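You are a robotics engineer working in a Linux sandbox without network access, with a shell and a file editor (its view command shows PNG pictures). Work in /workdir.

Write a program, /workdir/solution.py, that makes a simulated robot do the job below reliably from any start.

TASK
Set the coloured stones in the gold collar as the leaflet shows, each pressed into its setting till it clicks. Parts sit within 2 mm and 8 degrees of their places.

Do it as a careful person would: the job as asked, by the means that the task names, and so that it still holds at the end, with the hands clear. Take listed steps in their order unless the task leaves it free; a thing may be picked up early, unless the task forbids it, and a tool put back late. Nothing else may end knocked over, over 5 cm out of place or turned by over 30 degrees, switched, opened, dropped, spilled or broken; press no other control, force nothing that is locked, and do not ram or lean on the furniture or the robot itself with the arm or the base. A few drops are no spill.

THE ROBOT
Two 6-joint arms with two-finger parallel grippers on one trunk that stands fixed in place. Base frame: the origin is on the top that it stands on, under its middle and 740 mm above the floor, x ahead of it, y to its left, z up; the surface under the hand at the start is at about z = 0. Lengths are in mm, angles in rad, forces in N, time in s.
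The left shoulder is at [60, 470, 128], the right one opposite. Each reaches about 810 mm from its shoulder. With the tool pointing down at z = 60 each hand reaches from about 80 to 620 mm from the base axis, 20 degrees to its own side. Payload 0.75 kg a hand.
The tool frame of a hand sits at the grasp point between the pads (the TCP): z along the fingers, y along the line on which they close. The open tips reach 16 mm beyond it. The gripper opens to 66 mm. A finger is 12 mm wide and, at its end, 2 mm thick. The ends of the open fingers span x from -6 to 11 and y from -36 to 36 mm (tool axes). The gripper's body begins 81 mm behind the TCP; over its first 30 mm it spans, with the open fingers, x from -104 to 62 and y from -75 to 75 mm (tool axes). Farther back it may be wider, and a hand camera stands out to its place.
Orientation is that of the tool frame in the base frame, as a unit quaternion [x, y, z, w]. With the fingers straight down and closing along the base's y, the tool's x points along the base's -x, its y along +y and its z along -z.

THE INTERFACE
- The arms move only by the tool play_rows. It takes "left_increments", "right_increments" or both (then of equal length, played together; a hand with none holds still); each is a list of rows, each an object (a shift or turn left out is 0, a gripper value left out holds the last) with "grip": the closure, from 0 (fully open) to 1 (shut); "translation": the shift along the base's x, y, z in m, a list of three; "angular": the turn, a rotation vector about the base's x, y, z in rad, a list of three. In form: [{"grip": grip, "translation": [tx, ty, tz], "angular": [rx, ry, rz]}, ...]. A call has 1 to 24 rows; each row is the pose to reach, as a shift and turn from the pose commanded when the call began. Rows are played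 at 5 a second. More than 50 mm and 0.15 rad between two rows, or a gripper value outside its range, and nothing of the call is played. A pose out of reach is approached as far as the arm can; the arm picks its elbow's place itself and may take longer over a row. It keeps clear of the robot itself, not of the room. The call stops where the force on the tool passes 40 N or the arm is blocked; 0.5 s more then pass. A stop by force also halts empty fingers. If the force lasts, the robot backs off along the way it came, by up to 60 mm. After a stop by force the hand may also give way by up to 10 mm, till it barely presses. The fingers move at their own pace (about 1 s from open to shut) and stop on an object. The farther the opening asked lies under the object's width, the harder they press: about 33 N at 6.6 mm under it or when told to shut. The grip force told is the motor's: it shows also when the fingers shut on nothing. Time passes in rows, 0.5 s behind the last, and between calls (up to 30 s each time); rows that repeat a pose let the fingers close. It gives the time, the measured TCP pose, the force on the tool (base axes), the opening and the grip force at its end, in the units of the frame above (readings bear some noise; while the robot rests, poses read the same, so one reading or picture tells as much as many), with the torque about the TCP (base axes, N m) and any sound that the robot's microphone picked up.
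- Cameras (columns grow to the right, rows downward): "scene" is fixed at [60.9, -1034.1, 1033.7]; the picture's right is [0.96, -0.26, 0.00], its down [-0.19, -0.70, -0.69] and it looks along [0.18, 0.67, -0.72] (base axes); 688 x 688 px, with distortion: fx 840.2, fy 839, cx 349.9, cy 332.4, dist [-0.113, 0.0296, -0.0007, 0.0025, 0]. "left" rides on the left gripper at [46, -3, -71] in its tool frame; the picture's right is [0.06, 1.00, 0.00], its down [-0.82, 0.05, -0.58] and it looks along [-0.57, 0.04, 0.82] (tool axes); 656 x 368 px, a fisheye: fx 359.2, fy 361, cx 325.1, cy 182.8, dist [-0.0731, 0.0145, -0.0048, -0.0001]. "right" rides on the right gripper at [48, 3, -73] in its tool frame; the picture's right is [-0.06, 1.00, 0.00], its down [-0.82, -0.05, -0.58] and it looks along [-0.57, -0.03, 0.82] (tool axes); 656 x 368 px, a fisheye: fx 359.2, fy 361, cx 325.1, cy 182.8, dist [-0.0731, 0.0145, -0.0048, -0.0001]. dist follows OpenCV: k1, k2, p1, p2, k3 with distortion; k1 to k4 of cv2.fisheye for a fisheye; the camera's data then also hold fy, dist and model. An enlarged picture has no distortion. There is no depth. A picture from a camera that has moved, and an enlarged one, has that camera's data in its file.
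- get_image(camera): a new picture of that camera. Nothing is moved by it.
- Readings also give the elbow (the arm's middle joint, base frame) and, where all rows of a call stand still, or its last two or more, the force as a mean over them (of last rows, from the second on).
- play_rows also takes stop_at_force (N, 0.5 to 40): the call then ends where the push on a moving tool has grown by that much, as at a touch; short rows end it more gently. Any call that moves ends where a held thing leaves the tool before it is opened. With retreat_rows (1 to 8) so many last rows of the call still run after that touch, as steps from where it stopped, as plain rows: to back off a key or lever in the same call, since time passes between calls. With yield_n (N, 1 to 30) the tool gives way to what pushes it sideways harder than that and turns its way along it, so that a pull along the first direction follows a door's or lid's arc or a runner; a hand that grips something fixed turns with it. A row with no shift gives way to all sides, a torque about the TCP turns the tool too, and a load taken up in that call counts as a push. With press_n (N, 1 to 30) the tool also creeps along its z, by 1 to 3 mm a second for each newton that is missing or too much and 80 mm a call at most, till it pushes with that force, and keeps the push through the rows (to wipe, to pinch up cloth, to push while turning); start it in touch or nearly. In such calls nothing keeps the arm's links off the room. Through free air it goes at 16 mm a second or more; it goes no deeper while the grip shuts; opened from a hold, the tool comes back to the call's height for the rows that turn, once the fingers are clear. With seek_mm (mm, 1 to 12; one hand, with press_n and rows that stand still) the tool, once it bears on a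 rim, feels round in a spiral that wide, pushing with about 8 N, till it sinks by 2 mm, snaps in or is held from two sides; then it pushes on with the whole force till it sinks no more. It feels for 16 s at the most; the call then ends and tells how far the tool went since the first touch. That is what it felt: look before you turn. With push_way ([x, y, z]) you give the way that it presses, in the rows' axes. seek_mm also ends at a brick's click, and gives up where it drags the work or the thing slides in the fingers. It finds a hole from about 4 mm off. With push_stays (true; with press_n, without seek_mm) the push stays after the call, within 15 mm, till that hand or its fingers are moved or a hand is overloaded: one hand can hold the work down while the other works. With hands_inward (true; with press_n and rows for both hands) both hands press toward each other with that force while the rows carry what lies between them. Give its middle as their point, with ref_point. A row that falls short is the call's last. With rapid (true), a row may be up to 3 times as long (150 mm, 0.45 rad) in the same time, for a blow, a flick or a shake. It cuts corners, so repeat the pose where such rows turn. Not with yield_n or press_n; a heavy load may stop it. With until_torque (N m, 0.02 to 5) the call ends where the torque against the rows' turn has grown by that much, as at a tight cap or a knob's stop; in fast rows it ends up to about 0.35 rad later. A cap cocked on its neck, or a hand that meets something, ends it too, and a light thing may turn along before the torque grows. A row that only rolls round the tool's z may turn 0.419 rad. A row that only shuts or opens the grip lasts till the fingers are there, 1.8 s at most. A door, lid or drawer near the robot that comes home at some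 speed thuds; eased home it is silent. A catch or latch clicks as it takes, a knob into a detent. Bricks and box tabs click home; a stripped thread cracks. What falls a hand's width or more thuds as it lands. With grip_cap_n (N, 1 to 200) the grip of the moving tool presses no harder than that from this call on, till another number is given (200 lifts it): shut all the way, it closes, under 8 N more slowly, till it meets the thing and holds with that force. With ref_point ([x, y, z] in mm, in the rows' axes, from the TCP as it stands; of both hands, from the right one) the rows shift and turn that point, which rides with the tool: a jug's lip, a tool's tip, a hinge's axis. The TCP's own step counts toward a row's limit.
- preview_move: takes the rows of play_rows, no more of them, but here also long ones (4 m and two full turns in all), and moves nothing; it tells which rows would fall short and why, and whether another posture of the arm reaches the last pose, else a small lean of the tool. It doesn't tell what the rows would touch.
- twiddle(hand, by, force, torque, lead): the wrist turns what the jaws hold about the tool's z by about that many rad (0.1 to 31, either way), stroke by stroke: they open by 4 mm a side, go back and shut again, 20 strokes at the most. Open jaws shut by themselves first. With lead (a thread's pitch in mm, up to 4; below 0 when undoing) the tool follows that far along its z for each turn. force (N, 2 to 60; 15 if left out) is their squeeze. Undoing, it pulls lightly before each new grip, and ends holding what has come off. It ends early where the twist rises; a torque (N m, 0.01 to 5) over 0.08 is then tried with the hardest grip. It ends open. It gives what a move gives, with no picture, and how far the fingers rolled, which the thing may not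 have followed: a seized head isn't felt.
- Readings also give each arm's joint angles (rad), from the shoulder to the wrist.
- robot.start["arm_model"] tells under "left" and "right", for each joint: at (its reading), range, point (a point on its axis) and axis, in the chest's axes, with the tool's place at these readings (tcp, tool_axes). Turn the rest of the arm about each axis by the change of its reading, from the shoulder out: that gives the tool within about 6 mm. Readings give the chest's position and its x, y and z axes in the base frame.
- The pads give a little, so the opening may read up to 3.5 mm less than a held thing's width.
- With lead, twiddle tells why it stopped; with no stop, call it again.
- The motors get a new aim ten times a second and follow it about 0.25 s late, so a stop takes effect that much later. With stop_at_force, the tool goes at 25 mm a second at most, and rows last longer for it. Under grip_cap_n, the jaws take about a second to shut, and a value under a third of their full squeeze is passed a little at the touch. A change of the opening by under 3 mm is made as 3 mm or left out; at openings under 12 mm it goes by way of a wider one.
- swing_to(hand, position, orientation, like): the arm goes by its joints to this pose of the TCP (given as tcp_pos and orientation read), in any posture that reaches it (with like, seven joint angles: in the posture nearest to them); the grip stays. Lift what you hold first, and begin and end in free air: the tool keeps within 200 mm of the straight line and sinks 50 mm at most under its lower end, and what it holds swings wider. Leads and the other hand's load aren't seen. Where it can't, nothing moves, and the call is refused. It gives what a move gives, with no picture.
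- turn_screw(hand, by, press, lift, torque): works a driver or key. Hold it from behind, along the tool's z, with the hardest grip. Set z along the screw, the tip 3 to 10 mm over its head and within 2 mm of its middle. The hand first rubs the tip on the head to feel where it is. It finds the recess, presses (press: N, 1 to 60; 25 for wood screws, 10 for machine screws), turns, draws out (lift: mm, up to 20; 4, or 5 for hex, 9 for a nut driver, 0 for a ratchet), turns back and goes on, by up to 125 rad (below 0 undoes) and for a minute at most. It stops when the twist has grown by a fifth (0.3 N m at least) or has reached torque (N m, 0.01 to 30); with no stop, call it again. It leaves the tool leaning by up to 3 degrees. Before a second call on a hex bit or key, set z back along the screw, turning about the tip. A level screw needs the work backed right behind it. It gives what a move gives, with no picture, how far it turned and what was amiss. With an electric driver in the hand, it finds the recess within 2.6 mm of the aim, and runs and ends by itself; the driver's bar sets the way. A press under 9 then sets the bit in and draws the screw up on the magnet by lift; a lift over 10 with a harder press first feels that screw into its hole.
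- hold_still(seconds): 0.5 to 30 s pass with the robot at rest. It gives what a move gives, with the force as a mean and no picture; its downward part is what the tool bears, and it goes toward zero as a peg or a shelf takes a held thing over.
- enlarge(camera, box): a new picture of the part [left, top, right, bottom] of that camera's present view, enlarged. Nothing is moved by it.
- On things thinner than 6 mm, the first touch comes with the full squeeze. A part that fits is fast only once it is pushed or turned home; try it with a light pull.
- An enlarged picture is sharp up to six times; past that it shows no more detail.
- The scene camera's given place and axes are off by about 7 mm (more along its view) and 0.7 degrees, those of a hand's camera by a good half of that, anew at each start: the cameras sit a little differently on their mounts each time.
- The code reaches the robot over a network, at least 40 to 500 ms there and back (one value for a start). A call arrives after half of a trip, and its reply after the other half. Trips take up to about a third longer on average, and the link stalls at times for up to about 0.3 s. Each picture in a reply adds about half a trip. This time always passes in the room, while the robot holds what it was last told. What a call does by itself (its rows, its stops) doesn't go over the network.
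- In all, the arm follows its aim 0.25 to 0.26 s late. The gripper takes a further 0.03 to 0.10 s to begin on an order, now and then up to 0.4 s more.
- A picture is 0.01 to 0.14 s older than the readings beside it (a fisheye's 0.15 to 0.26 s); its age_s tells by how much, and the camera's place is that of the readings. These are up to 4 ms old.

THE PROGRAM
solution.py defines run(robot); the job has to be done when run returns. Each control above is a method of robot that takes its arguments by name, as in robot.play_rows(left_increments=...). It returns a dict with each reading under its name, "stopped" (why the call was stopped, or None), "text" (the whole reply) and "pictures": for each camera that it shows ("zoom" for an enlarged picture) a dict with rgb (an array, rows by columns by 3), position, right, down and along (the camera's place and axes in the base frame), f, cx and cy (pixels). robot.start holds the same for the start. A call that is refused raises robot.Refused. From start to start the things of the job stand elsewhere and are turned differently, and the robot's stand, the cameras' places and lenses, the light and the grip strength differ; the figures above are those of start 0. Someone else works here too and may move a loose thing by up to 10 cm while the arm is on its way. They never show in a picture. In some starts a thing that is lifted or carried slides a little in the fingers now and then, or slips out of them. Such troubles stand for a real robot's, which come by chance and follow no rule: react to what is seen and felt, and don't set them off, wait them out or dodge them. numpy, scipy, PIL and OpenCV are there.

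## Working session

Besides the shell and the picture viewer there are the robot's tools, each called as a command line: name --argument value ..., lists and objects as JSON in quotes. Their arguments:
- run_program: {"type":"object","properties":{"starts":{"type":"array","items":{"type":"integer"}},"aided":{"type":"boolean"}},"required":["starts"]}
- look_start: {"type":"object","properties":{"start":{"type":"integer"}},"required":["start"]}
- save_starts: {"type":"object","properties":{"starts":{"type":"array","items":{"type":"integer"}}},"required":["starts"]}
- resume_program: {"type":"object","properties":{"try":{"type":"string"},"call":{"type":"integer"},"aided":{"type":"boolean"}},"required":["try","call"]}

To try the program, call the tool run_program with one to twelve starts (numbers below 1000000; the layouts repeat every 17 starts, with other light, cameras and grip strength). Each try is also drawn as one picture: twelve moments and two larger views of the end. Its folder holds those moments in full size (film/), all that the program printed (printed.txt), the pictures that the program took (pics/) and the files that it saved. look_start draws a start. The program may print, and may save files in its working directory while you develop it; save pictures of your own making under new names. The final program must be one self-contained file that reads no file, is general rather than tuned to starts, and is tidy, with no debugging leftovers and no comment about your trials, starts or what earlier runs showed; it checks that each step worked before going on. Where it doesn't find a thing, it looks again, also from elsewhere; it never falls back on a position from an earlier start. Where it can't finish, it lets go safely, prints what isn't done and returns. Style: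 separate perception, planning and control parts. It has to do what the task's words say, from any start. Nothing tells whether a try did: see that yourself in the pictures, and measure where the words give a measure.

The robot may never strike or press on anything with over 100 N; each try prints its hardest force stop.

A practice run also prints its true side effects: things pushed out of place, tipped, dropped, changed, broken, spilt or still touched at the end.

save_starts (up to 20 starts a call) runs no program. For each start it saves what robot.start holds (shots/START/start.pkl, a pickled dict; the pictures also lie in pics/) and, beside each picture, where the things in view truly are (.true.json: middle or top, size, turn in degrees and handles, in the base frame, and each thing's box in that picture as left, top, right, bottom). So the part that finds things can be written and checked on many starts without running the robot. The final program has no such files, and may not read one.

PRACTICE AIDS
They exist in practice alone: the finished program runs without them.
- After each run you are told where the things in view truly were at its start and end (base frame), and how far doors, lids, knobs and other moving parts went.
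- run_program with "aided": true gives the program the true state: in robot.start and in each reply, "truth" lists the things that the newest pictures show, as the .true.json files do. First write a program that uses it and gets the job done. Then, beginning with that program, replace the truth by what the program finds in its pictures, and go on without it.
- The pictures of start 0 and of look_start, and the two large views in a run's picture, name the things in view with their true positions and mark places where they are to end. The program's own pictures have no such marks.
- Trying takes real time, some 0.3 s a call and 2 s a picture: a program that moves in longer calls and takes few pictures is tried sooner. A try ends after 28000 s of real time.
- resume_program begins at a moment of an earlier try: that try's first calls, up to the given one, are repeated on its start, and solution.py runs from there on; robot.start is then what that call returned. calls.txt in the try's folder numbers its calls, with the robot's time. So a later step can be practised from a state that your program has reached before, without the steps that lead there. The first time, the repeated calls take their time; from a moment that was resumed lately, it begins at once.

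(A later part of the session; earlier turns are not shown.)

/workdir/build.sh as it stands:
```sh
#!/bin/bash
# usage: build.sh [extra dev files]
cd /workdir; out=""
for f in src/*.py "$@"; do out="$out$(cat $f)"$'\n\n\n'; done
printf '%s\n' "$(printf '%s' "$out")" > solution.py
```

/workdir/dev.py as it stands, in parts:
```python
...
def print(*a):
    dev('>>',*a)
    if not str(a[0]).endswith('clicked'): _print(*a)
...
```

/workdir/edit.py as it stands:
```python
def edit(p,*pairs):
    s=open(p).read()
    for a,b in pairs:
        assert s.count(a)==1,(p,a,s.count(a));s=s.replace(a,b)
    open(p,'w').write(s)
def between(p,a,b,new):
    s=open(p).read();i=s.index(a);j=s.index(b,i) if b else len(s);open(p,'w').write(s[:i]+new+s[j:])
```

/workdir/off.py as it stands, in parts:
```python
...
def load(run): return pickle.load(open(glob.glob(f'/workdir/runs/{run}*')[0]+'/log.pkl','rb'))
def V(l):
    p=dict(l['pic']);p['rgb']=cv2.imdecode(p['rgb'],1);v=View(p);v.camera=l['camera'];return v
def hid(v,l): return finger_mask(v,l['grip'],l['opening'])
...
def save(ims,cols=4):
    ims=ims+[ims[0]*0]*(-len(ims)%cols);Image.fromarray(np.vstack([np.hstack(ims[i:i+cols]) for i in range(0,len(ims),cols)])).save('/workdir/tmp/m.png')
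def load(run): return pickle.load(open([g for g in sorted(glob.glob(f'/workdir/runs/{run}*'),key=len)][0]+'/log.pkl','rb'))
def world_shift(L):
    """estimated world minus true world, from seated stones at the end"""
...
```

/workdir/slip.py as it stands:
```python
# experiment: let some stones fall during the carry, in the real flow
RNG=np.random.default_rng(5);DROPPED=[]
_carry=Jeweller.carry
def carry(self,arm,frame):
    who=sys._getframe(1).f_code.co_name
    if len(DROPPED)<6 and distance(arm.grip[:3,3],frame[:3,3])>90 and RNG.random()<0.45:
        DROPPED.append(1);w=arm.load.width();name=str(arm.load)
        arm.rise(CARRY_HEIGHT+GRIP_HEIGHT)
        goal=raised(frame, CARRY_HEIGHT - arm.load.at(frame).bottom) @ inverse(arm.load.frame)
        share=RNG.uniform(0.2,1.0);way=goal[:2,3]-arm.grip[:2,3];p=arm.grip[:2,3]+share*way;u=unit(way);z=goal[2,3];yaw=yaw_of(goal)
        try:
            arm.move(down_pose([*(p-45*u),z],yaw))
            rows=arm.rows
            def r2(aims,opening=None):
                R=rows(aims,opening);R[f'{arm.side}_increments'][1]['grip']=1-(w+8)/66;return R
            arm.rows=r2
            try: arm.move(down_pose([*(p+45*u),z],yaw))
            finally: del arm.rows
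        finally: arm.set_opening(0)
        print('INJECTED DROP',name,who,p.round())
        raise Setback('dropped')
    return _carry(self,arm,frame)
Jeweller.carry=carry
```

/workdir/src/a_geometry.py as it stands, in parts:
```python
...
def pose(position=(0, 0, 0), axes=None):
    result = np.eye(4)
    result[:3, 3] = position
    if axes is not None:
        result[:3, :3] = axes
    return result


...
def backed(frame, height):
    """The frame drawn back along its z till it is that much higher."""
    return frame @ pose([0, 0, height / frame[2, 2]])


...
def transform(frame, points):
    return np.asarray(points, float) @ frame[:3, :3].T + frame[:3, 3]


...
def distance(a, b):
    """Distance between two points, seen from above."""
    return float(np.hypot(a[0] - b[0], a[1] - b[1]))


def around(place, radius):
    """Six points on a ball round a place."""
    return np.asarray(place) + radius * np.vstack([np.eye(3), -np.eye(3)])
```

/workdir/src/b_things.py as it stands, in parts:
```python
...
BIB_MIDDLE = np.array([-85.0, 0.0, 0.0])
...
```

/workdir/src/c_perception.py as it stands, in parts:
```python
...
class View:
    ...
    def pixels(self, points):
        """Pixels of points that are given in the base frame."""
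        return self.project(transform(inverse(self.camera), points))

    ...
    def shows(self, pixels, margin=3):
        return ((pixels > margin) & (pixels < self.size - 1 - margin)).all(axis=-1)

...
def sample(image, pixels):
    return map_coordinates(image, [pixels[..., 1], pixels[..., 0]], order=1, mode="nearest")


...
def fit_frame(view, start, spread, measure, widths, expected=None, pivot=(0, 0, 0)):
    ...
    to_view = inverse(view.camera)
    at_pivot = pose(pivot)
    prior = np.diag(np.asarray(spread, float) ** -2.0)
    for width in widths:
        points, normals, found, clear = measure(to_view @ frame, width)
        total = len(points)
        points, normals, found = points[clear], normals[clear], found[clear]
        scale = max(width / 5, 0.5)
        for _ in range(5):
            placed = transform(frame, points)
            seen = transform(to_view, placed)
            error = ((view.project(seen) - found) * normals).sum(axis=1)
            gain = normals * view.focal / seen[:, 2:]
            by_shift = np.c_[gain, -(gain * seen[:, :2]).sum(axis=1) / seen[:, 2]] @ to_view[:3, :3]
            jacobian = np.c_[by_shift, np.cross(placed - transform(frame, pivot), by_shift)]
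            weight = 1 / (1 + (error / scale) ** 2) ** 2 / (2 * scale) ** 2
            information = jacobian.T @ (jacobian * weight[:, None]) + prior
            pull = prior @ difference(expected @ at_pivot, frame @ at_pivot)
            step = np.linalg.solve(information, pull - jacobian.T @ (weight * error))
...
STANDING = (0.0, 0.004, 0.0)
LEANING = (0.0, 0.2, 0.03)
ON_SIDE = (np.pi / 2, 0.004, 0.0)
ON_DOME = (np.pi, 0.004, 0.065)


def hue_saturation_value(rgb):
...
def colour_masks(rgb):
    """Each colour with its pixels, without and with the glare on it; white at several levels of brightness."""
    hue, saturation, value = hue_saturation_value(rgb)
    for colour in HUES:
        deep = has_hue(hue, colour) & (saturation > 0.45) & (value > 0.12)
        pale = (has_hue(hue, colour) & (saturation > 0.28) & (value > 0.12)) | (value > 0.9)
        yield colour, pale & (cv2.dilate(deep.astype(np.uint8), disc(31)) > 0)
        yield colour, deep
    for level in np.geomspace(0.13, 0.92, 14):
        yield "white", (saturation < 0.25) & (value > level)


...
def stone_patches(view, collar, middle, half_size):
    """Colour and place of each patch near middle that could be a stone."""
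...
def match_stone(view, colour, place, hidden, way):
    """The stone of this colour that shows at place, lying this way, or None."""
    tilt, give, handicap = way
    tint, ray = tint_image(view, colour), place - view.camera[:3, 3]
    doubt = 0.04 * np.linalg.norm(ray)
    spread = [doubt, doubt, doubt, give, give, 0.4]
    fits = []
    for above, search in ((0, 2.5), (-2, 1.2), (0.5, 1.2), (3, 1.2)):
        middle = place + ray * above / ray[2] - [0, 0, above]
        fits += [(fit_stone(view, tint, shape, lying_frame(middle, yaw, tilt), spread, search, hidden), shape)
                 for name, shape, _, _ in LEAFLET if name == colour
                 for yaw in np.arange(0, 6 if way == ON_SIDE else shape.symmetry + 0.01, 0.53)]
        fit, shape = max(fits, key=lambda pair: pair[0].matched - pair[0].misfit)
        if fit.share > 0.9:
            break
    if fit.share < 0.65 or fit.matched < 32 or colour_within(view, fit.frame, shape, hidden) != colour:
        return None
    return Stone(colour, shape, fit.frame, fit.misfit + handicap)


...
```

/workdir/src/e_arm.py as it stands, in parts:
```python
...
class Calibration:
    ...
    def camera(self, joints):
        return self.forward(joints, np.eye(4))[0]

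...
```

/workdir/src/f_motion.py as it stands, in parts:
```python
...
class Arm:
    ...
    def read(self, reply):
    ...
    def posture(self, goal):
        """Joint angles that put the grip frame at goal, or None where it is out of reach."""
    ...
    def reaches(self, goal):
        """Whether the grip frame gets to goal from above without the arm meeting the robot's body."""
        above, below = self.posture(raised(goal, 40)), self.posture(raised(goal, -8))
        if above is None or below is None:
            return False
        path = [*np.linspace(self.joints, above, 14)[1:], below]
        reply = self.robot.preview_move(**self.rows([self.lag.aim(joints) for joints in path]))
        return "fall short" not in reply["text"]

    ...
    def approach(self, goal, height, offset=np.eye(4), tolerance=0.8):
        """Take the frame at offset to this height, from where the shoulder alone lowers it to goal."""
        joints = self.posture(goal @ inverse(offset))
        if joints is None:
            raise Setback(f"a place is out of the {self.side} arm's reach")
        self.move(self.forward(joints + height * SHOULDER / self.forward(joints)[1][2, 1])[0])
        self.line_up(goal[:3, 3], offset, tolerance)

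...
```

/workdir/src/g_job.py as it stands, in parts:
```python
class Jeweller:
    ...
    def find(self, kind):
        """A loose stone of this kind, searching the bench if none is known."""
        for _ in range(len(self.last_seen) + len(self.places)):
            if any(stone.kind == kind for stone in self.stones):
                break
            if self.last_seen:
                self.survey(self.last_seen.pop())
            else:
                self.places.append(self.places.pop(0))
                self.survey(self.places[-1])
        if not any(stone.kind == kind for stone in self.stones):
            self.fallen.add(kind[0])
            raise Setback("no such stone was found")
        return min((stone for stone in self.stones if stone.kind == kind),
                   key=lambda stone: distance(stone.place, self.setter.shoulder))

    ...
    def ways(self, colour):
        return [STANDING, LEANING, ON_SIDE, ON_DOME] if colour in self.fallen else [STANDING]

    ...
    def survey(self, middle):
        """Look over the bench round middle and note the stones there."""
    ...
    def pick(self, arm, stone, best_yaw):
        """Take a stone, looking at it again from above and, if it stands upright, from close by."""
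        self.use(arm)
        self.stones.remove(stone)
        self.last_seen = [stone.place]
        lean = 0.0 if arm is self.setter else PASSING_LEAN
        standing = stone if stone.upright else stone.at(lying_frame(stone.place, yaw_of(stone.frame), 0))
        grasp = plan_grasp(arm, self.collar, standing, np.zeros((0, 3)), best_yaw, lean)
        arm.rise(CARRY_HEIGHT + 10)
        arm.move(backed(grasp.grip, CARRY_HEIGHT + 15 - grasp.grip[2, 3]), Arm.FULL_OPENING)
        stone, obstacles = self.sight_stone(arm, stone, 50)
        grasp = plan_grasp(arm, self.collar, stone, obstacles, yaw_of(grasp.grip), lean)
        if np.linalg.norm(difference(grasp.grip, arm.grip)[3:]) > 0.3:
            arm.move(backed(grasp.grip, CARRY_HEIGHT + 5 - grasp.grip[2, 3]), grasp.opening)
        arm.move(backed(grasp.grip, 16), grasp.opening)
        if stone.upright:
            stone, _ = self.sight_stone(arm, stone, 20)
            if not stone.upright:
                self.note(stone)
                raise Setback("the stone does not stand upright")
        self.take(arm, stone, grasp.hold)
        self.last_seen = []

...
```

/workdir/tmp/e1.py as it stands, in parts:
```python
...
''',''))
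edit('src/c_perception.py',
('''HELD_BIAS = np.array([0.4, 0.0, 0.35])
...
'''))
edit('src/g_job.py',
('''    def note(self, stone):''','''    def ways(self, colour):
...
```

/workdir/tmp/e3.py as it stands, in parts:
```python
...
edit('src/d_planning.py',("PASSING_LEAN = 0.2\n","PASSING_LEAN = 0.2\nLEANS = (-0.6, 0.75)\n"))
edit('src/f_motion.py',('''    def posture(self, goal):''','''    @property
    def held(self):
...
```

```bash
cd /workdir; cat > tmp/e2.py <<'EOF'
from edit import *
edit('src/c_perception.py',
('''LEANING = (0.0, 0.2, 0.03)
ON_SIDE = (np.pi / 2, 0.004, 0.0)
ON_DOME = (np.pi, 0.004, 0.065)
''','''ON_DOME = (np.pi, 0.004, 0.065)
ASLANT = ((0.45, 0.2, 0.08), (np.pi / 2, 0.004, 0.0), (2.55, 0.1, 0.08))
'''),
('6 if way == ON_SIDE else','6 if way in ASLANT else'),
('''        yield colour, deep
''','''        yield colour, deep
        yield colour, deep & (saturation > 0.75)
'''))
edit('src/g_job.py',
('[STANDING, LEANING, ON_SIDE, ON_DOME]','[STANDING, ON_DOME, *ASLANT]'),
('''        for _ in range(len(self.last_seen) + len(self.places)):
            if any(stone.kind == kind for stone in self.stones):
                break
            if self.last_seen:
                self.survey(self.last_seen.pop())
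            else:
                self.places.append(self.places.pop(0))
                self.survey(self.places[-1])
''','''        while self.last_seen:
            self.survey(self.last_seen.pop())
        for _ in range(len(self.places)):
            if any(stone.kind == kind for stone in self.stones):
                break
            self.places.append(self.places.pop(0))
            self.survey(self.places[-1])
'''),
('''                   key=lambda stone: distance(stone.place, self.setter.shoulder))''','''                   key=lambda stone: distance(stone.place, transform(self.collar, BIB_MIDDLE)))'''),
('''        for _ in range(5):
            arm.approach(grip, 8)
''','''        for shift in (0, 0, 0, 2.5, -2.5):
            arm.approach(grip @ pose([shift, 0, 0]), 8)
'''))
edit('src/f_motion.py',
('''        if above is None or below is None:''','''        if above is None or below is None or self.posture(backed(goal, 40)) is None:'''))
EOF
PYTHONPATH=. python tmp/e2.py && ./build.sh && python -c "import solution"
cat > tmp/t40.py <<'EOF'
exec(open('/workdir/off.py').read())
# attitude check on all stones with true tilt known, in the given runs
from collections import Counter
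rows=[];t0=time.time()
for run in sys.argv[1:]:
  L,M=load(run);sh=world_shift(L);seen=Counter()
  for i,l in enumerate(L):
    if l['tag'] not in('survey','sight_stone'): continue
    v=V(l)
    if v.model: continue
    h=hid(v,l)
    for t in l['truth']:
        if not t['name'].endswith('stone') or t['centre'][2]==27 and t['tilt']==0: continue
        p=np.array(t['centre'])+sh;px=v.pixels(around(p,11))
        if not v.shows(px,5).all() or sample(h,px).any(): continue
        close=v.camera[2,3]-p[2];key=(t['name'],tuple(np.round(np.array(t['centre'])/6)),0 if close<112 else 1 if close<170 else 2)
        seen[key]+=1
        if seen[key]>1 or (t['tilt']==0 and i%4): continue
        col=t['name'].split()[0];P=[q for c,q in stone_patches(v,l['collar'],p,45) if c==col and distance(q,p)<14]
        if not P: print(run,i,t['name'],t['tilt'],key[2],'NO PATCH');continue
        q=min(P,key=lambda q:distance(q,p));W=[STANDING,ON_DOME,*ASLANT];R=[match_stone(v,col,q,h,w) for w in W]
        best=min([r for r in R if r],key=lambda r:r.misfit,default=None)
        tilt=best and round(np.degrees(np.arccos(np.clip(best.frame[2,2],-1,1))))
        ok=best is not None and abs(tilt-t['tilt'])<35 and str(best)==t['name'];rows.append((t['tilt']==0,ok))
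        if t['tilt'] or not ok: print(run,i,t['name'],t['tilt'],key[2],'->',tilt,best and best.shape.name,[r and round(float(r.misfit),2) for r in R],'' if ok else 'WRONG')
print(Counter(rows),time.time()-t0)
EOF
(python tmp/t40.py 027_start325 027_start9 > tmp/o1.txt &  python tmp/t40.py 027_start547 027_start658 > tmp/o2.txt; wait); cat tmp/o1.txt tmp/o2.txt
```

```text
027_start325 24 red oval stone 0 1 NO PATCH
027_start325 31 green square stone 90 2 -> 90 square [None, None, 0.46, 0.23, 0.62] 
027_start325 34 green square stone 90 1 -> 90 square [None, None, None, 0.25, None] 
027_start325 48 green square stone 90 2 -> 90 square [None, None, 0.6, 0.19, 0.62] 
027_start325 50 green square stone 90 1 -> 90 square [None, None, None, 0.28, None] 
027_start325 61 green square stone 90 2 -> 90 square [None, None, 0.61, 0.22, 0.65] 
027_start325 63 green square stone 90 1 -> 90 square [None, None, 0.54, 0.3, 0.54] 
027_start325 100 yellow round stone 146 2 -> 147 round [None, None, 0.51, None, 0.28] 
027_start325 101 yellow round stone 146 1 -> 145 round [None, None, 0.46, None, 0.19] 
027_start325 148 teal oval stone 0 1 NO PATCH
027_start325 157 blue oval stone 90 1 -> 90 oval [None, None, None, 0.39, None] 
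027_start325 181 green square stone 90 2 -> 90 square [0.29, 0.31, 0.29, 0.2, 0.3] 
027_start325 181 teal oval stone 38 2 -> 32 oval [0.48, 0.53, 0.34, None, 0.46] 
027_start325 182 green square stone 145 2 -> 143 square [0.54, None, 0.37, None, 0.32] 
027_start325 183 green square stone 90 1 -> 90 square [None, None, None, 0.3, None] 
027_start325 183 teal oval stone 38 1 -> 39 oval [None, None, 0.45, None, 0.65] 
027_start9 32 green square stone 180 2 -> 0 square [0.33, 0.34, 0.34, 0.53, 0.52] WRONG
027_start9 34 green square stone 180 1 -> 14 square [0.33, 0.31, 0.3, 0.45, 0.42] WRONG
027_start9 36 green square stone 180 2 -> 24 square [0.3, 0.32, 0.29, 0.46, 0.42] WRONG
027_start9 37 green square stone 180 1 -> 180 square [0.27, 0.25, 0.28, 0.41, 0.44] 
027_start9 38 green square stone 180 1 -> 180 square [0.19, 0.18, 0.34, 0.45, 0.33] 
027_start9 39 green square stone 180 0 -> 180 square [0.31, 0.26, 0.48, None, 0.48] 
027_start9 49 green square stone 90 2 -> None None [None, None, None, None, None] WRONG
027_start9 118 green square stone 90 1 -> None None [None, None, None, None, None] WRONG
027_start9 147 yellow round stone 90 2 -> 90 round [None, None, None, 0.42, None] 
027_start9 150 yellow round stone 90 1 -> 90 round [None, None, None, 0.17, None] 
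027_start9 154 yellow round stone 180 2 -> 0 round [0.12, 0.18, 0.29, None, 0.31] WRONG
027_start9 156 yellow round stone 180 1 -> 180 round [0.18, 0.16, 0.32, None, 0.48] 
027_start9 157 yellow round stone 90 1 -> 90 round [None, None, None, 0.16, None] 
027_start9 159 yellow round stone 90 2 -> 90 round [None, None, None, 0.15, None] 
Counter({(True, True): 39, (False, True): 22, (False, False): 6}) 115.4457197189331
027_start547 31 green square stone 90 2 -> 90 square [None, None, None, 0.26, None] 
027_start547 32 green square stone 90 2 -> 90 square [None, None, None, 0.19, 0.65] 
027_start547 33 green square stone 90 1 -> 90 square [None, None, None, 0.17, None] 
027_start547 36 green square stone 90 1 -> 90 square [None, None, None, 0.31, None] 
027_start547 88 yellow round stone 90 2 -> 90 round [None, None, None, 0.25, None] 
027_start547 90 yellow round stone 90 1 -> 90 round [None, None, None, 0.15, None] 
027_start658 36 red oval stone 0 1 -> 180 oval [None, 0.43, None, None, None] WRONG
027_start658 39 green square stone 90 2 -> 90 square [None, None, None, 0.17, None] 
027_start658 40 green square stone 90 1 -> 90 square [None, None, None, 0.18, None] 
027_start658 42 green square stone 145 2 -> 145 square [None, None, 0.26, None, 0.22] 
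027_start658 44 green square stone 145 1 -> 145 square [0.47, 0.54, 0.41, None, 0.41] 
027_start658 58 green square stone 145 0 -> 145 square [None, None, 0.44, None, 0.38] 
027_start658 128 yellow round stone 146 2 -> 146 round [None, None, 0.43, None, 0.32] 
027_start658 408 yellow round stone 146 1 -> None None [None, None, None, None, None] WRONG
027_start658 408 teal oval stone 0 1 NO PATCH
027_start658 408 teal oval stone 180 1 NO PATCH
027_start658 424 teal oval stone 0 2 NO PATCH
027_start658 424 teal oval stone 180 2 NO PATCH
027_start658 930 red oval stone 149 2 -> 148 oval [None, None, 0.38, 0.57, 0.29] 
027_start658 931 red oval stone 149 1 -> 149 oval [0.56, None, 0.24, None, 0.22] 
027_start658 932 red oval stone 149 0 -> 149 oval [None, None, 0.52, None, 0.33] 
Counter({(True, True): 39, (False, True): 15, (True, False): 1, (False, False): 1}) 110.3288824558258
```

```bash
cd /workdir; grep -n -B4 -A8 'not where it was' runs/027_start547/dev.txt | cut -c1-170; cat > tmp/s2.py <<'EOF'
exec(open('/workdir/off.py').read())
ims=[]
for a in sys.argv[1:]:
    run,i=a.split(':');L,M=load(run);v=V(L[int(i)]);ims.append(cv2.resize(v.rgb.astype(np.uint8),(320,320),interpolation=cv2.INTER_AREA))
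save(ims)
EOF
python tmp/s2.py 027_start325:24 027_start325:148 027_start658:36 023_start547:115 027_start9:38 027_start9:39 027_start9:118 027_start9:156
```

```text
560-  rec red [ 236. -438.   10.] ('oval', array([ 235.9, -437.9,    9.4]), 126, 'tilt', 0, np.float64(0.15))
561-   TEXT 808 ["right hand would fall short: row 14 (row 14: the arm would meet the robot's body; short by 41.0 mm and 0.017 rad; no clear posture reaches the last pose
562-   TEXT 809 ["right hand would fall short: row 14 (row 14: the arm would meet the robot's body; short by 43.0 mm and 0.017 rad; no clear posture reaches the last pose
563- [144] call 813 right sight_stone ('red oval stone', [219.0, -415.0, 10.0], 37.0, 0)
564:>> red oval stone at -11 degrees: the stone is not where it was
565- [145] call 819 left sight_stone ('red oval stone', [246.0, 145.0, 10.0], 0.0, 0)
566-  rec red [259. 127.  10.] ('oval', array([258.5, 128.1,   7.9]), 89, 'tilt', 0, np.float64(0.16))
567- [146] call 822 left sight_stone ('red oval stone', [246.0, 145.0, 10.0], 0.0, 0)
568-  rec red [259. 126.  10.] ('oval', array([259.3, 127.2,   8.1]), 89, 'tilt', 0, np.float64(0.25))
569-  lined [ 0.27 -0.38  0.  ] call 826
570-  lowered 7.2 [-163.97   87.25  -15.85] 3.2 take
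571-  lined [ 0.2  -0.43  0.  ] call 831
572-  lowered 5.6 [-163.16   87.18  -13.73] 2.3 take
```

View /workdir/tmp/m.png

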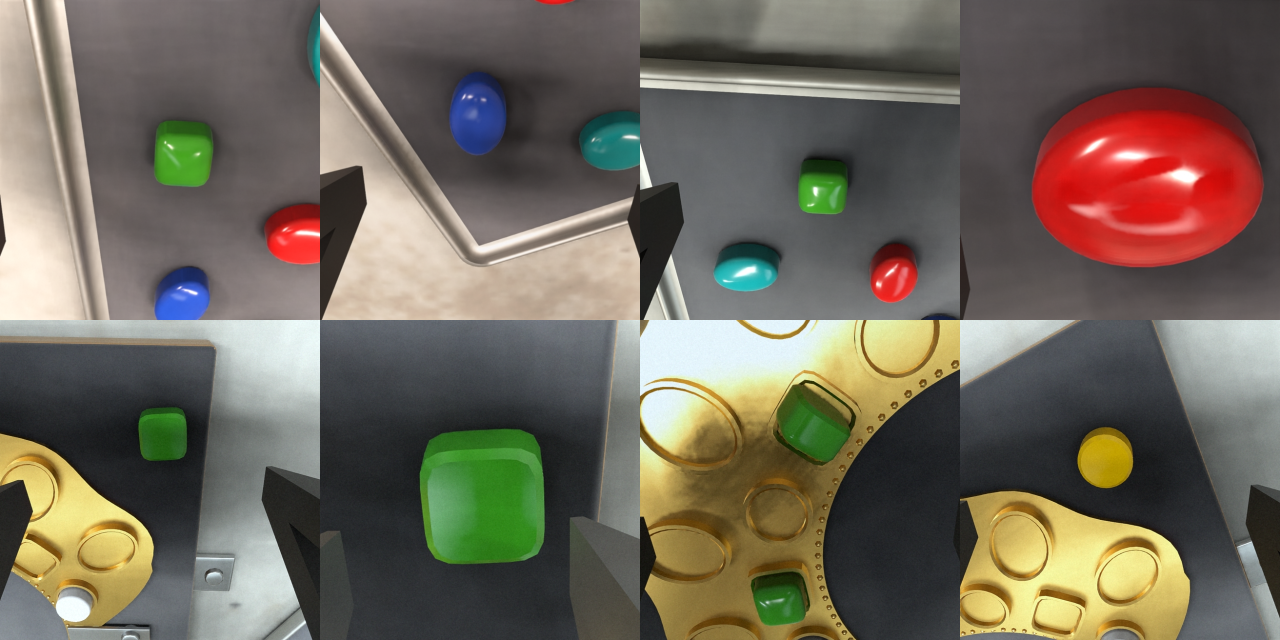

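```bash
cd /workdir; python tmp/s2.py 027_start547:143 027_start547:144 023_start547:114 023_start547:115; grep -n -A3 '\[11[45]\]' runs/023_start547/dev.txt | cut -c1-200; grep -n -B12 '\[144\]' runs/027_start547/dev.txt | cut -c1-200
```

```text
492: [114] call 703 right sight_stone ('red oval stone', [219.0, -415.0, 10.0], 37.0, 0)
493-  rec red [ 236. -438.   10.] ('oval', array([ 236.4, -438.2,    3.6]), 126, 0.0)
494-   TEXT 704 ["right hand would fall short: row 14 (row 14: the arm would meet the robot's body; short by 41.0 mm and 0.017 rad; no clear posture reaches the last pose from here; it does with the t
495-   TEXT 705 ["right hand would fall short: row 14 (row 14: the arm would meet the robot's body; short by 41.0 mm and 0.017 rad; no clear posture reaches the last pose from here; it does with the t
496: [115] call 709 right sight_stone ('red oval stone', [219.0, -415.0, 10.0], 37.0, 0)
497->> red oval stone at -11 degrees: the stone is not where it was
498- [116] call 715 left sight_stone ('red oval stone', [245.0, 142.0, 10.0], 1.0, 0)
499-  rec red [265. 121.  10.] ('oval', array([265.3, 121.6,   4.2]), 90, 0.0)
551-  collar [-0.07  0.19  0.23  0.07  0.13 -0.04] 203 0.82
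552-  lined [-0.42 -0.34  0.  ] call 799
553-  lowered 11.0 [-0.26  0.89 14.16] 10.3 press_home
554-    push 13 35.1 False
555-   TEXT 802 ['heard: snap']
556-    push 13 34.3 True
557-    push 9 34.4 True
558->> teal oval stone at +33 degrees: clicked
559- [143] call 807 right sight_stone ('red oval stone', [219.0, -415.0, 10.0], 37.0, 0)
560-  rec red [ 236. -438.   10.] ('oval', array([ 235.9, -437.9,    9.4]), 126, 'tilt', 0, np.float64(0.15))
561-   TEXT 808 ["right hand would fall short: row 14 (row 14: the arm would meet the robot's body; short by 41.0 mm and 0.017 rad; no clear posture reaches the last pose from here; it does with the t
562-   TEXT 809 ["right hand would fall short: row 14 (row 14: the arm would meet the robot's body; short by 43.0 mm and 0.017 rad; no clear posture reaches the last pose from here; it does with the t
563: [144] call 813 right sight_stone ('red oval stone', [219.0, -415.0, 10.0], 37.0, 0)
```

View /workdir/tmp/m.png

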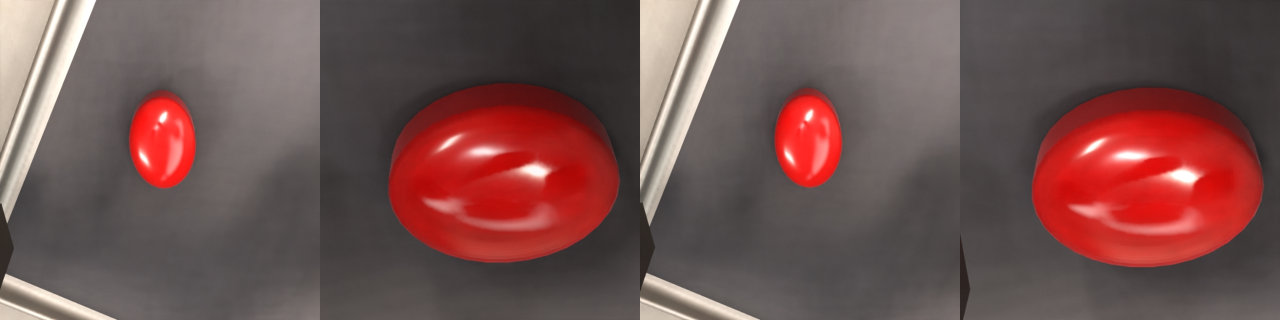

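```bash
cd /workdir; sed -i 's/self.sight_stone(arm, stone, 20)/self.sight_stone(arm, stone, 24)/' src/g_job.py
sed -i 's/RNG=np.random.default_rng(5);DROPPED=\[\]/RNG=None;DROPPED=[]/; s/len(DROPPED)<6/len(DROPPED)<3/; s/RNG.random()<0.45/RNG.random()<0.18/' slip.py
python - <<'EOF'
s=open('/workdir/slip.py').read()
s=s.replace("    who=sys._getframe(1).f_code.co_name\n","    global RNG\n    who=sys._getframe(1).f_code.co_name\n    if RNG is None: RNG=np.random.default_rng(int(abs(self.robot.start['right_tcp_pos'][0])*10))\n")
open('/workdir/slip.py','w').write(s)
EOF
./build.sh dev.py slip.py; python -c "import solution"
```

```text
(no output)
```

run_program --starts '[325,547,658,9,6,10]' --aided true

```text
start 325: the program ran to its end; ended at 2623 s after 1420 calls; force stops 4, the hardest at 53 N; side effects: none; picture: runs/028_start325/film.png
truly, at the start (base frame, mm): white round stone middle [338.0, -325.0, 10.0], turned -94.0 degrees; green square stone middle [259.0, 216.0, 10.0], turned 121.0 degrees; yellow round stone middle [309.0, 246.0, 10.0], turned 58.0 degrees; red square stone middle [357.0, -369.0, 10.0], turned -60.0 degrees; yellow round stone middle [282.0, -312.0, 10.0], turned -24.0 degrees; green square stone middle [299.0, 149.0, 10.0], turned 116.0 degrees; white round stone middle [321.0, -401.0, 10.0], turned 59.0 degrees; blue oval stone middle [348.0, 178.0, 10.0], turned 93.0 degrees; teal oval stone middle [353.0, 226.0, 10.0], turned 11.0 degrees; red oval stone middle [304.0, 197.0, 10.0], turned 29.0 degrees; red oval stone middle [246.0, -344.0, 10.0], turned 19.0 degrees; teal oval stone middle [255.0, 168.0, 10.0], turned -48.0 degrees; blue oval stone middle [265.0, -388.0, 10.0], turned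 -3.0 degrees; stone tray middle [302.0, -357.0, 6.0], turned -103.0 degrees; stone tray middle [304.0, 197.0, 6.0], turned -59.0 degrees; leaflet middle [533.0, -202.0, 133.0], turned -92.0 degrees
truly, at the end (base frame, mm): white round stone middle [284.0, -139.0, 27.0], turned -107.0 degrees; green square stone middle [261.0, -18.0, 27.0], turned 46.0 degrees; yellow round stone middle [245.0, -42.0, 27.0], turned 57.0 degrees; red square stone middle [240.0, -70.0, 27.0], turned 180.0 degrees; yellow round stone middle [245.0, -98.0, 27.0], turned -22.0 degrees; green square stone middle [261.0, -122.0, 27.0], turned 134.0 degrees; white round stone middle [284.0, -2.0, 27.0], turned 39.0 degrees; blue oval stone middle [246.0, 67.0, 6.0], turned -134.0 degrees; teal oval stone middle [353.0, 221.0, 10.0], turned 14.0 degrees; red oval stone middle [213.0, -90.0, 27.0], turned 101.0 degrees; red oval stone middle [213.0, -50.0, 27.0], turned 81.0 degrees; teal oval stone middle [275.0, 100.0, 10.0], turned -38.0 degrees; blue oval stone middle [265.0, -388.0, 10.0], turned -3.0 degrees; red ladybird earring middle [271.0, 449.0, 5.0], turned -129.0 degrees; red ladybird earring middle [344.0, 446.0, 5.0], turned -132.0 degrees; green ladybird earring middle [207.0, 451.0, 5.0], turned -127.0 degrees
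e the stone
blue oval stone at +55 degrees: the left arm was stopped: stopped in row 4 (left hand): the force on the tool passed its limit at 44 N (the readings are from after the stop); the commanded pose is now the measured one
blue oval stone at +55 degrees: the left arm was stopped: stopped in row 4 (left hand): the force on the tool passed its limit at 47 N (the readings are from after the stop); the commanded pose is now the measured one
blue oval stone at +55 degrees: the fingers did not get down beside the stone
blue oval stone at +55 degrees: the left arm was stopped: stopped in row 4 (left hand): the force on the tool passed its limit at 53 N (the readings are from after the stop); the commanded pose is now the measured one
blue oval stone at +55 degrees: the fingers did not get down beside the stone
blue oval stone at +55 degrees: the left arm was stopped: stopped in row 4 (left hand): the force on the tool passed its limit at 46 N (the readings are from after the stop); the commanded pose is now the measured one
blue oval stone at +55 degrees: the stone is not where it was
INJECTED DROP teal oval stone put_down [238.  71.]
teal oval stone at -33 degrees: dropped
teal oval stone at -33 degrees: the fingers did not get down beside the stone
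teal oval stone at -33 degrees: the fingers did not get down beside the stone
teal oval stone at -33 degrees: the fingers did not get down beside the stone
teal oval stone at -33 degrees: the fingers did not get down beside the stone
teal oval stone at -33 degrees: the fingers did not get down beside the stone
teal oval stone at -33 degrees: the fingers did not get down beside the stone
teal oval stone at -33 degrees: the fingers did not get down beside the stone
teal oval stone at +33 degrees: the fingers did not get down beside the stone
teal oval stone at +33 degrees: the fingers did not get down beside the stone
teal oval stone at +33 degrees: the fingers did not get down beside the stone
teal oval stone at +33 degrees: the fingers did not get down beside the stone
teal oval stone at +33 degrees: the fingers did not get down beside the stone
teal oval stone at +33 degrees: the fingers did not get down beside the stone
teal oval stone at +33 degrees: the fingers did not get down beside the stone
teal oval stone at +33 degrees: the fingers did not get down beside the stone
Not done: blue oval stone at -55 degrees; blue oval stone at +55 degrees; teal oval stone at -33 degrees; teal oval stone at +33 degrees

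start 547: the program ran to its end; ended at 2118 s after 1265 calls; force stops 0; side effects: none; picture: runs/028_start547/film.png
truly, at the start (base frame, mm): white round stone middle [301.0, -368.0, 10.0], turned -76.0 degrees; green square stone middle [214.0, 180.0, 10.0], turned 92.0 degrees; yellow round stone middle [272.0, 182.0, 10.0], turned 30.0 degrees; red square stone middle [333.0, -405.0, 10.0], turned -42.0 degrees; yellow round stone middle [244.0, -374.0, 10.0], turned -6.0 degrees; green square stone middle [217.0, 102.0, 10.0], turned 88.0 degrees; white round stone middle [309.0, -446.0, 10.0], turned 77.0 degrees; blue oval stone middle [275.0, 104.0, 10.0], turned 64.0 degrees; teal oval stone middle [302.0, 145.0, 10.0], turned -17.0 degrees; red oval stone middle [245.0, 142.0, 10.0], turned 1.0 degrees; red oval stone middle [219.0, -415.0, 10.0], turned 37.0 degrees; teal oval stone middle [188.0, 140.0, 10.0], turned -77.0 degrees; blue oval stone middle [251.0, -452.0, 10.0], turned 15.0 degrees; leaflet middle [554.0, 610.0, 133.0], turned -90.0 degrees; white ladybird earring middle [409.0, 397.0, 5.0], turned -48.0 degrees; red ladybird earring middle [344.0, 396.0, 5.0], turned -132.0 degrees
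truly, at the end (base frame, mm): white round stone middle [284.0, -189.0, 27.0], turned -78.0 degrees; green square stone middle [261.0, -68.0, 27.0], turned 136.0 degrees; yellow round stone middle [245.0, -92.0, 27.0], turned 33.0 degrees; red square stone middle [240.0, -120.0, 27.0], turned -90.0 degrees; yellow round stone middle [245.0, -148.0, 27.0], turned 36.0 degrees; green square stone middle [261.0, -172.0, 27.0], turned 44.0 degrees; white round stone middle [284.0, -52.0, 27.0], turned 78.0 degrees; blue oval stone middle [255.0, -205.0, 27.0], turned 144.0 degrees; teal oval stone middle [308.0, 152.0, 10.0], turned -18.0 degrees; red oval stone middle [213.0, -140.0, 27.0], turned -79.0 degrees; red oval stone middle [213.0, -100.0, 27.0], turned 81.0 degrees; teal oval stone middle [228.0, -63.0, 27.0], turned -127.0 degrees; blue oval stone middle [255.0, -35.0, 27.0], turned 35.0 degrees; stone tray middle [276.0, -410.0, 6.0], turned -85.0 degrees; red ladybird earring middle [344.0, 396.0, 5.0], turned -132.0 degrees; red ladybird earring middle [271.0, 399.0, 5.0], turned -129.0 degrees
INJECTED DROP green square stone put_down [227.   6.]
green square stone at +44 degrees: dropped
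red square stone at +0 degrees: the stone is not where it was
INJECTED DROP teal oval stone insert [252. -76.]
teal oval stone at -33 degrees: dropped
teal oval stone at -33 degrees: the fingers did not get down beside the stone
teal oval stone at -33 degrees: the fingers did not get down beside the stone
teal oval stone at -33 degrees: the fingers did not get down beside the stone
teal oval stone at -33 degrees: the fingers did not get down beside the stone
teal oval stone at -33 degrees: the fingers did not get down beside the stone
teal oval stone at -33 degrees: the fingers did not get down beside the stone
teal oval stone at -33 degrees: the fingers did not get down beside the stone
teal oval stone at +33 degrees: the fingers did not get down beside the stone
teal oval stone at +33 degrees: the fingers did not get down beside the stone
teal oval stone at +33 degrees: the fingers did not get down beside the stone
teal oval stone at +33 degrees: the fingers did not get down beside the stone
INJECTED DROP red oval stone put_down [228. -27.]
red oval stone at -11 degrees: dropped
red oval stone at -11 degrees: the stone does not stand upright
red oval stone at -11 degrees: the stone does not stand upright
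red oval stone at -11 degrees: the stone does not stand upright
red oval stone at -11 degrees: the stone does not stand upright
red oval stone at -11 degrees: the stone does not stand upright
red oval stone at -11 degrees: the stone does not stand upright
Not done: teal oval stone at -33 degrees

start 658: the program ran to its end; ended at 2354 s after 1583 calls; force stops 0; side effects: none; picture: runs/028_start658/film.png
truly, at the start (base frame, mm): white round stone middle [308.0, -383.0, 10.0], turned -79.0 degrees; green square stone middle [135.0, 100.0, 10.0], turned 105.0 degrees; yellow round stone middle [191.0, 115.0, 10.0], turned 43.0 degrees; red square stone middle [338.0, -421.0, 10.0], turned -45.0 degrees; yellow round stone middle [250.0, -386.0, 10.0], turned -9.0 degrees; green square stone middle [156.0, 25.0, 10.0], turned 101.0 degrees; white round stone middle [312.0, -461.0, 10.0], turned 74.0 degrees; blue oval stone middle [212.0, 40.0, 10.0], turned 77.0 degrees; teal oval stone middle [228.0, 85.0, 10.0], turned -4.0 degrees; red oval stone middle [173.0, 70.0, 10.0], turned 14.0 degrees; red oval stone middle [224.0, -426.0, 10.0], turned 34.0 degrees; teal oval stone middle [118.0, 55.0, 10.0], turned -64.0 degrees; blue oval stone middle [254.0, -464.0, 10.0], turned 12.0 degrees; leaflet middle [554.0, 560.0, 133.0], turned -90.0 degrees; white ladybird earring middle [409.0, 347.0, 5.0], turned -48.0 degrees; red ladybird earring middle [344.0, 346.0, 5.0], turned -132.0 degrees
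truly, at the end (base frame, mm): white round stone middle [284.0, -239.0, 27.0], turned -80.0 degrees; green square stone middle [232.0, -115.0, 29.0], turned 118.0 degrees; yellow round stone middle [245.0, -142.0, 27.0], turned -119.0 degrees; red square stone middle [240.0, -170.0, 27.0], turned -180.0 degrees; yellow round stone middle [245.0, -198.0, 27.0], turned -10.0 degrees; green square stone middle [261.0, -222.0, 27.0], turned 136.0 degrees; white round stone middle [284.0, -102.0, 27.0], turned 76.0 degrees; blue oval stone middle [255.0, -255.0, 27.0], turned 142.0 degrees; teal oval stone middle [201.0, -69.0, 24.0], turned 57.0 degrees; red oval stone middle [213.0, -190.0, 27.0], turned 102.0 degrees; red oval stone middle [213.0, -150.0, 27.0], turned 79.0 degrees; teal oval stone middle [228.0, -227.0, 27.0], turned -56.0 degrees; blue oval stone middle [255.0, -85.0, 27.0], turned 36.0 degrees; stone tray middle [281.0, -424.0, 6.0], turned -88.0 degrees; drying card middle [275.0, 560.0, 6.0], turned -90.0 degrees; red ladybird earring middle [271.0, 349.0, 5.0], turned -129.0 degrees
INJECTED DROP green square stone put_down [203. -20.]
green square stone at +44 degrees: dropped
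INJECTED DROP green square stone insert [ 308. -145.]
green square stone at +44 degrees: dropped
green square stone at +44 degrees: no such stone was found
green square stone at +44 degrees: no such stone was found
green square stone at +44 degrees: no such stone was found
green square stone at +44 degrees: no such stone was found
green square stone at +44 degrees: no such stone was found
green square stone at +44 degrees: no such stone was found
INJECTED DROP yellow round stone insert [ 300. -157.]
yellow round stone at +22 degrees: dropped
yellow round stone at +22 degrees: there is no free place on the board
there is no free place on the board
teal oval stone at +33 degrees: the fingers did not close on the stone
teal oval stone at +33 degrees: the fingers did not close on the stone
teal oval stone at +33 degrees: the fingers did not close on the stone
teal oval stone at +33 degrees: the fingers did not close on the stone
teal oval stone at +33 degrees: the fingers did not close on the stone
teal oval stone at +33 degrees: the fingers did not close on the stone
teal oval stone at +33 degrees: the fingers did not close on the stone
teal oval stone at +33 degrees: the fingers did not close on the stone
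Not done: green square stone at +44 degrees; teal oval stone at +33 degrees

start 9: the program ran to its end; ended at 1516 s after 941 calls; force stops 0; side effects: none; picture: runs/028_start9/film.png
truly, at the start (base frame, mm): white round stone middle [208.0, -259.0, 10.0], turned -97.0 degrees; green square stone middle [307.0, 249.0, 10.0], turned 62.0 degrees; yellow round stone middle [358.0, 222.0, 10.0], turned -1.0 degrees; red square stone middle [225.0, -304.0, 10.0], turned -63.0 degrees; yellow round stone middle [152.0, -244.0, 10.0], turned -27.0 degrees; green square stone middle [270.0, 181.0, 10.0], turned 57.0 degrees; white round stone middle [187.0, -334.0, 10.0], turned 56.0 degrees; blue oval stone middle [322.0, 153.0, 10.0], turned 34.0 degrees; teal oval stone middle [365.0, 174.0, 10.0], turned -47.0 degrees; red oval stone middle [314.0, 201.0, 10.0], turned -29.0 degrees; red oval stone middle [115.0, -274.0, 10.0], turned 16.0 degrees; teal oval stone middle [264.0, 228.0, 10.0], turned -107.0 degrees; blue oval stone middle [131.0, -319.0, 10.0], turned -6.0 degrees; white ladybird earring middle [409.0, 447.0, 5.0], turned -48.0 degrees; red ladybird earring middle [344.0, 446.0, 5.0], turned -132.0 degrees; green ladybird earring middle [412.0, 373.0, 5.0], turned -109.0 degrees
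truly, at the end (base frame, mm): white round stone middle [284.0, -139.0, 27.0], turned -99.0 degrees; green square stone middle [261.0, -18.0, 27.0], turned 46.0 degrees; yellow round stone middle [245.0, -42.0, 27.0], turned 1.0 degrees; red square stone middle [240.0, -70.0, 27.0], turned -90.0 degrees; yellow round stone middle [245.0, -98.0, 27.0], turned -27.0 degrees; green square stone middle [261.0, -122.0, 27.0], turned 45.0 degrees; white round stone middle [284.0, -2.0, 27.0], turned 58.0 degrees; blue oval stone middle [255.0, -155.0, 27.0], turned -37.0 degrees; teal oval stone middle [228.0, -127.0, 27.0], turned -57.0 degrees; red oval stone middle [213.0, -50.0, 27.0], turned 80.0 degrees; red oval stone middle [213.0, -90.0, 27.0], turned 101.0 degrees; teal oval stone middle [228.0, -13.0, 27.0], turned -124.0 degrees; blue oval stone middle [255.0, 15.0, 27.0], turned 35.0 degrees; red ladybird earring middle [271.0, 449.0, 5.0], turned -129.0 degrees; red ladybird earring middle [344.0, 446.0, 5.0], turned -132.0 degrees; white ladybird earring middle [339.0, 379.0, 5.0], turned -102.0 degrees
red square stone at +0 degrees: the stone is not where it was
INJECTED DROP blue oval stone put_down [280. 110.]
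blue oval stone at -55 degrees: dropped
teal oval stone at +33 degrees: the fingers did not get down beside the stone
INJECTED DROP teal oval stone insert [248. -15.]
teal oval stone at +33 degrees: dropped
INJECTED DROP red oval stone put_down [255. 115.]
red oval stone at +11 degrees: dropped
All stones are set and have clicked.

start 6: the program ran to its end; ended at 1372 s after 842 calls; force stops 0; side effects: none; picture: runs/028_start6/film.png
truly, at the start (base frame, mm): white round stone middle [344.0, -296.0, 10.0], turned -80.0 degrees; green square stone middle [305.0, 231.0, 10.0], turned 97.0 degrees; yellow round stone middle [362.0, 238.0, 10.0], turned 34.0 degrees; red square stone middle [372.0, -334.0, 10.0], turned -47.0 degrees; yellow round stone middle [286.0, -297.0, 10.0], turned -11.0 degrees; green square stone middle [314.0, 153.0, 10.0], turned 92.0 degrees; white round stone middle [345.0, -374.0, 10.0], turned 72.0 degrees; blue oval stone middle [372.0, 160.0, 10.0], turned 69.0 degrees; teal oval stone middle [395.0, 202.0, 10.0], turned -12.0 degrees; red oval stone middle [338.0, 195.0, 10.0], turned 6.0 degrees; red oval stone middle [258.0, -336.0, 10.0], turned 33.0 degrees; teal oval stone middle [282.0, 188.0, 10.0], turned -72.0 degrees; blue oval stone middle [287.0, -375.0, 10.0], turned 11.0 degrees; stone tray middle [338.0, 195.0, 6.0], turned -83.0 degrees; stone tray middle [315.0, -335.0, 6.0], turned -89.0 degrees; leaflet middle [592.0, -76.0, 133.0], turned -98.0 degrees
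truly, at the end (base frame, mm): white round stone middle [284.0, -139.0, 27.0], turned -99.0 degrees; green square stone middle [261.0, -18.0, 27.0], turned 135.0 degrees; yellow round stone middle [245.0, -42.0, 27.0], turned 33.0 degrees; red square stone middle [240.0, -70.0, 27.0], turned 180.0 degrees; yellow round stone middle [245.0, -98.0, 27.0], turned -11.0 degrees; green square stone middle [261.0, -122.0, 27.0], turned 134.0 degrees; white round stone middle [284.0, -1.0, 27.0], turned 87.0 degrees; blue oval stone middle [255.0, -155.0, 27.0], turned 150.0 degrees; teal oval stone middle [228.0, -13.0, 27.0], turned -123.0 degrees; red oval stone middle [213.0, -50.0, 27.0], turned 76.0 degrees; red oval stone middle [213.0, -90.0, 27.0], turned 101.0 degrees; teal oval stone middle [228.0, -127.0, 27.0], turned -54.0 degrees; blue oval stone middle [255.0, 15.0, 27.0], turned 33.0 degrees; red ladybird earring middle [344.0, 446.0, 5.0], turned -132.0 degrees; red ladybird earring middle [271.0, 449.0, 5.0], turned -129.0 degrees; white ladybird earring middle [338.0, 379.0, 5.0], turned -102.0 degrees
INJECTED DROP green square stone put_down [285. 141.]
green square stone at -44 degrees: dropped
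INJECTED DROP green square stone put_down [224.  98.]
green square stone at -44 degrees: dropped
INJECTED DROP yellow round stone put_down [287. 153.]
yellow round stone at +22 degrees: dropped
All stones are set and have clicked.

start 10: the program ran to its end; ended at 1516 s after 747 calls; force stops 0; side effects: none; picture: runs/028_start10/film.png
truly, at the start (base frame, mm): white round stone middle [300.0, -286.0, 10.0], turned -95.0 degrees; green square stone middle [240.0, 238.0, 10.0], turned 79.0 degrees; yellow round stone middle [297.0, 227.0, 10.0], turned 17.0 degrees; red square stone middle [318.0, -330.0, 10.0], turned -61.0 degrees; yellow round stone middle [244.0, -272.0, 10.0], turned -25.0 degrees; green square stone middle [226.0, 161.0, 10.0], turned 75.0 degrees; white round stone middle [282.0, -361.0, 10.0], turned 58.0 degrees; blue oval stone middle [283.0, 151.0, 10.0], turned 52.0 degrees; teal oval stone middle [318.0, 184.0, 10.0], turned -30.0 degrees; red oval stone middle [262.0, 194.0, 10.0], turned -12.0 degrees; red oval stone middle [207.0, -303.0, 10.0], turned 18.0 degrees; teal oval stone middle [206.0, 205.0, 10.0], turned -89.0 degrees; blue oval stone middle [225.0, -348.0, 10.0], turned -4.0 degrees; white ladybird earring middle [409.0, 447.0, 5.0], turned -48.0 degrees; red ladybird earring middle [344.0, 446.0, 5.0], turned -132.0 degrees; green ladybird earring middle [412.0, 373.0, 5.0], turned -109.0 degrees
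truly, at the end (base frame, mm): white round stone middle [284.0, -139.0, 27.0], turned -101.0 degrees; green square stone middle [261.0, -18.0, 27.0], turned 46.0 degrees; yellow round stone middle [245.0, -42.0, 27.0], turned 16.0 degrees; red square stone middle [240.0, -70.0, 27.0], turned 0.0 degrees; yellow round stone middle [245.0, -98.0, 27.0], turned -25.0 degrees; green square stone middle [261.0, -122.0, 27.0], turned 45.0 degrees; white round stone middle [284.0, -2.0, 27.0], turned 58.0 degrees; blue oval stone middle [255.0, -155.0, 27.0], turned -35.0 degrees; teal oval stone middle [228.0, -127.0, 27.0], turned -57.0 degrees; red oval stone middle [213.0, -50.0, 27.0], turned -101.0 degrees; red oval stone middle [213.0, -90.0, 27.0], turned 99.0 degrees; teal oval stone middle [228.0, -13.0, 27.0], turned -124.0 degrees; blue oval stone middle [255.0, 15.0, 27.0], turned 36.0 degrees; red ladybird earring middle [344.0, 446.0, 5.0], turned -132.0 degrees; white ladybird earring middle [339.0, 379.0, 5.0], turned -102.0 degrees; green ladybird earring middle [207.0, 451.0, 5.0], turned -127.0 degrees
All stones are set and have clicked.
```

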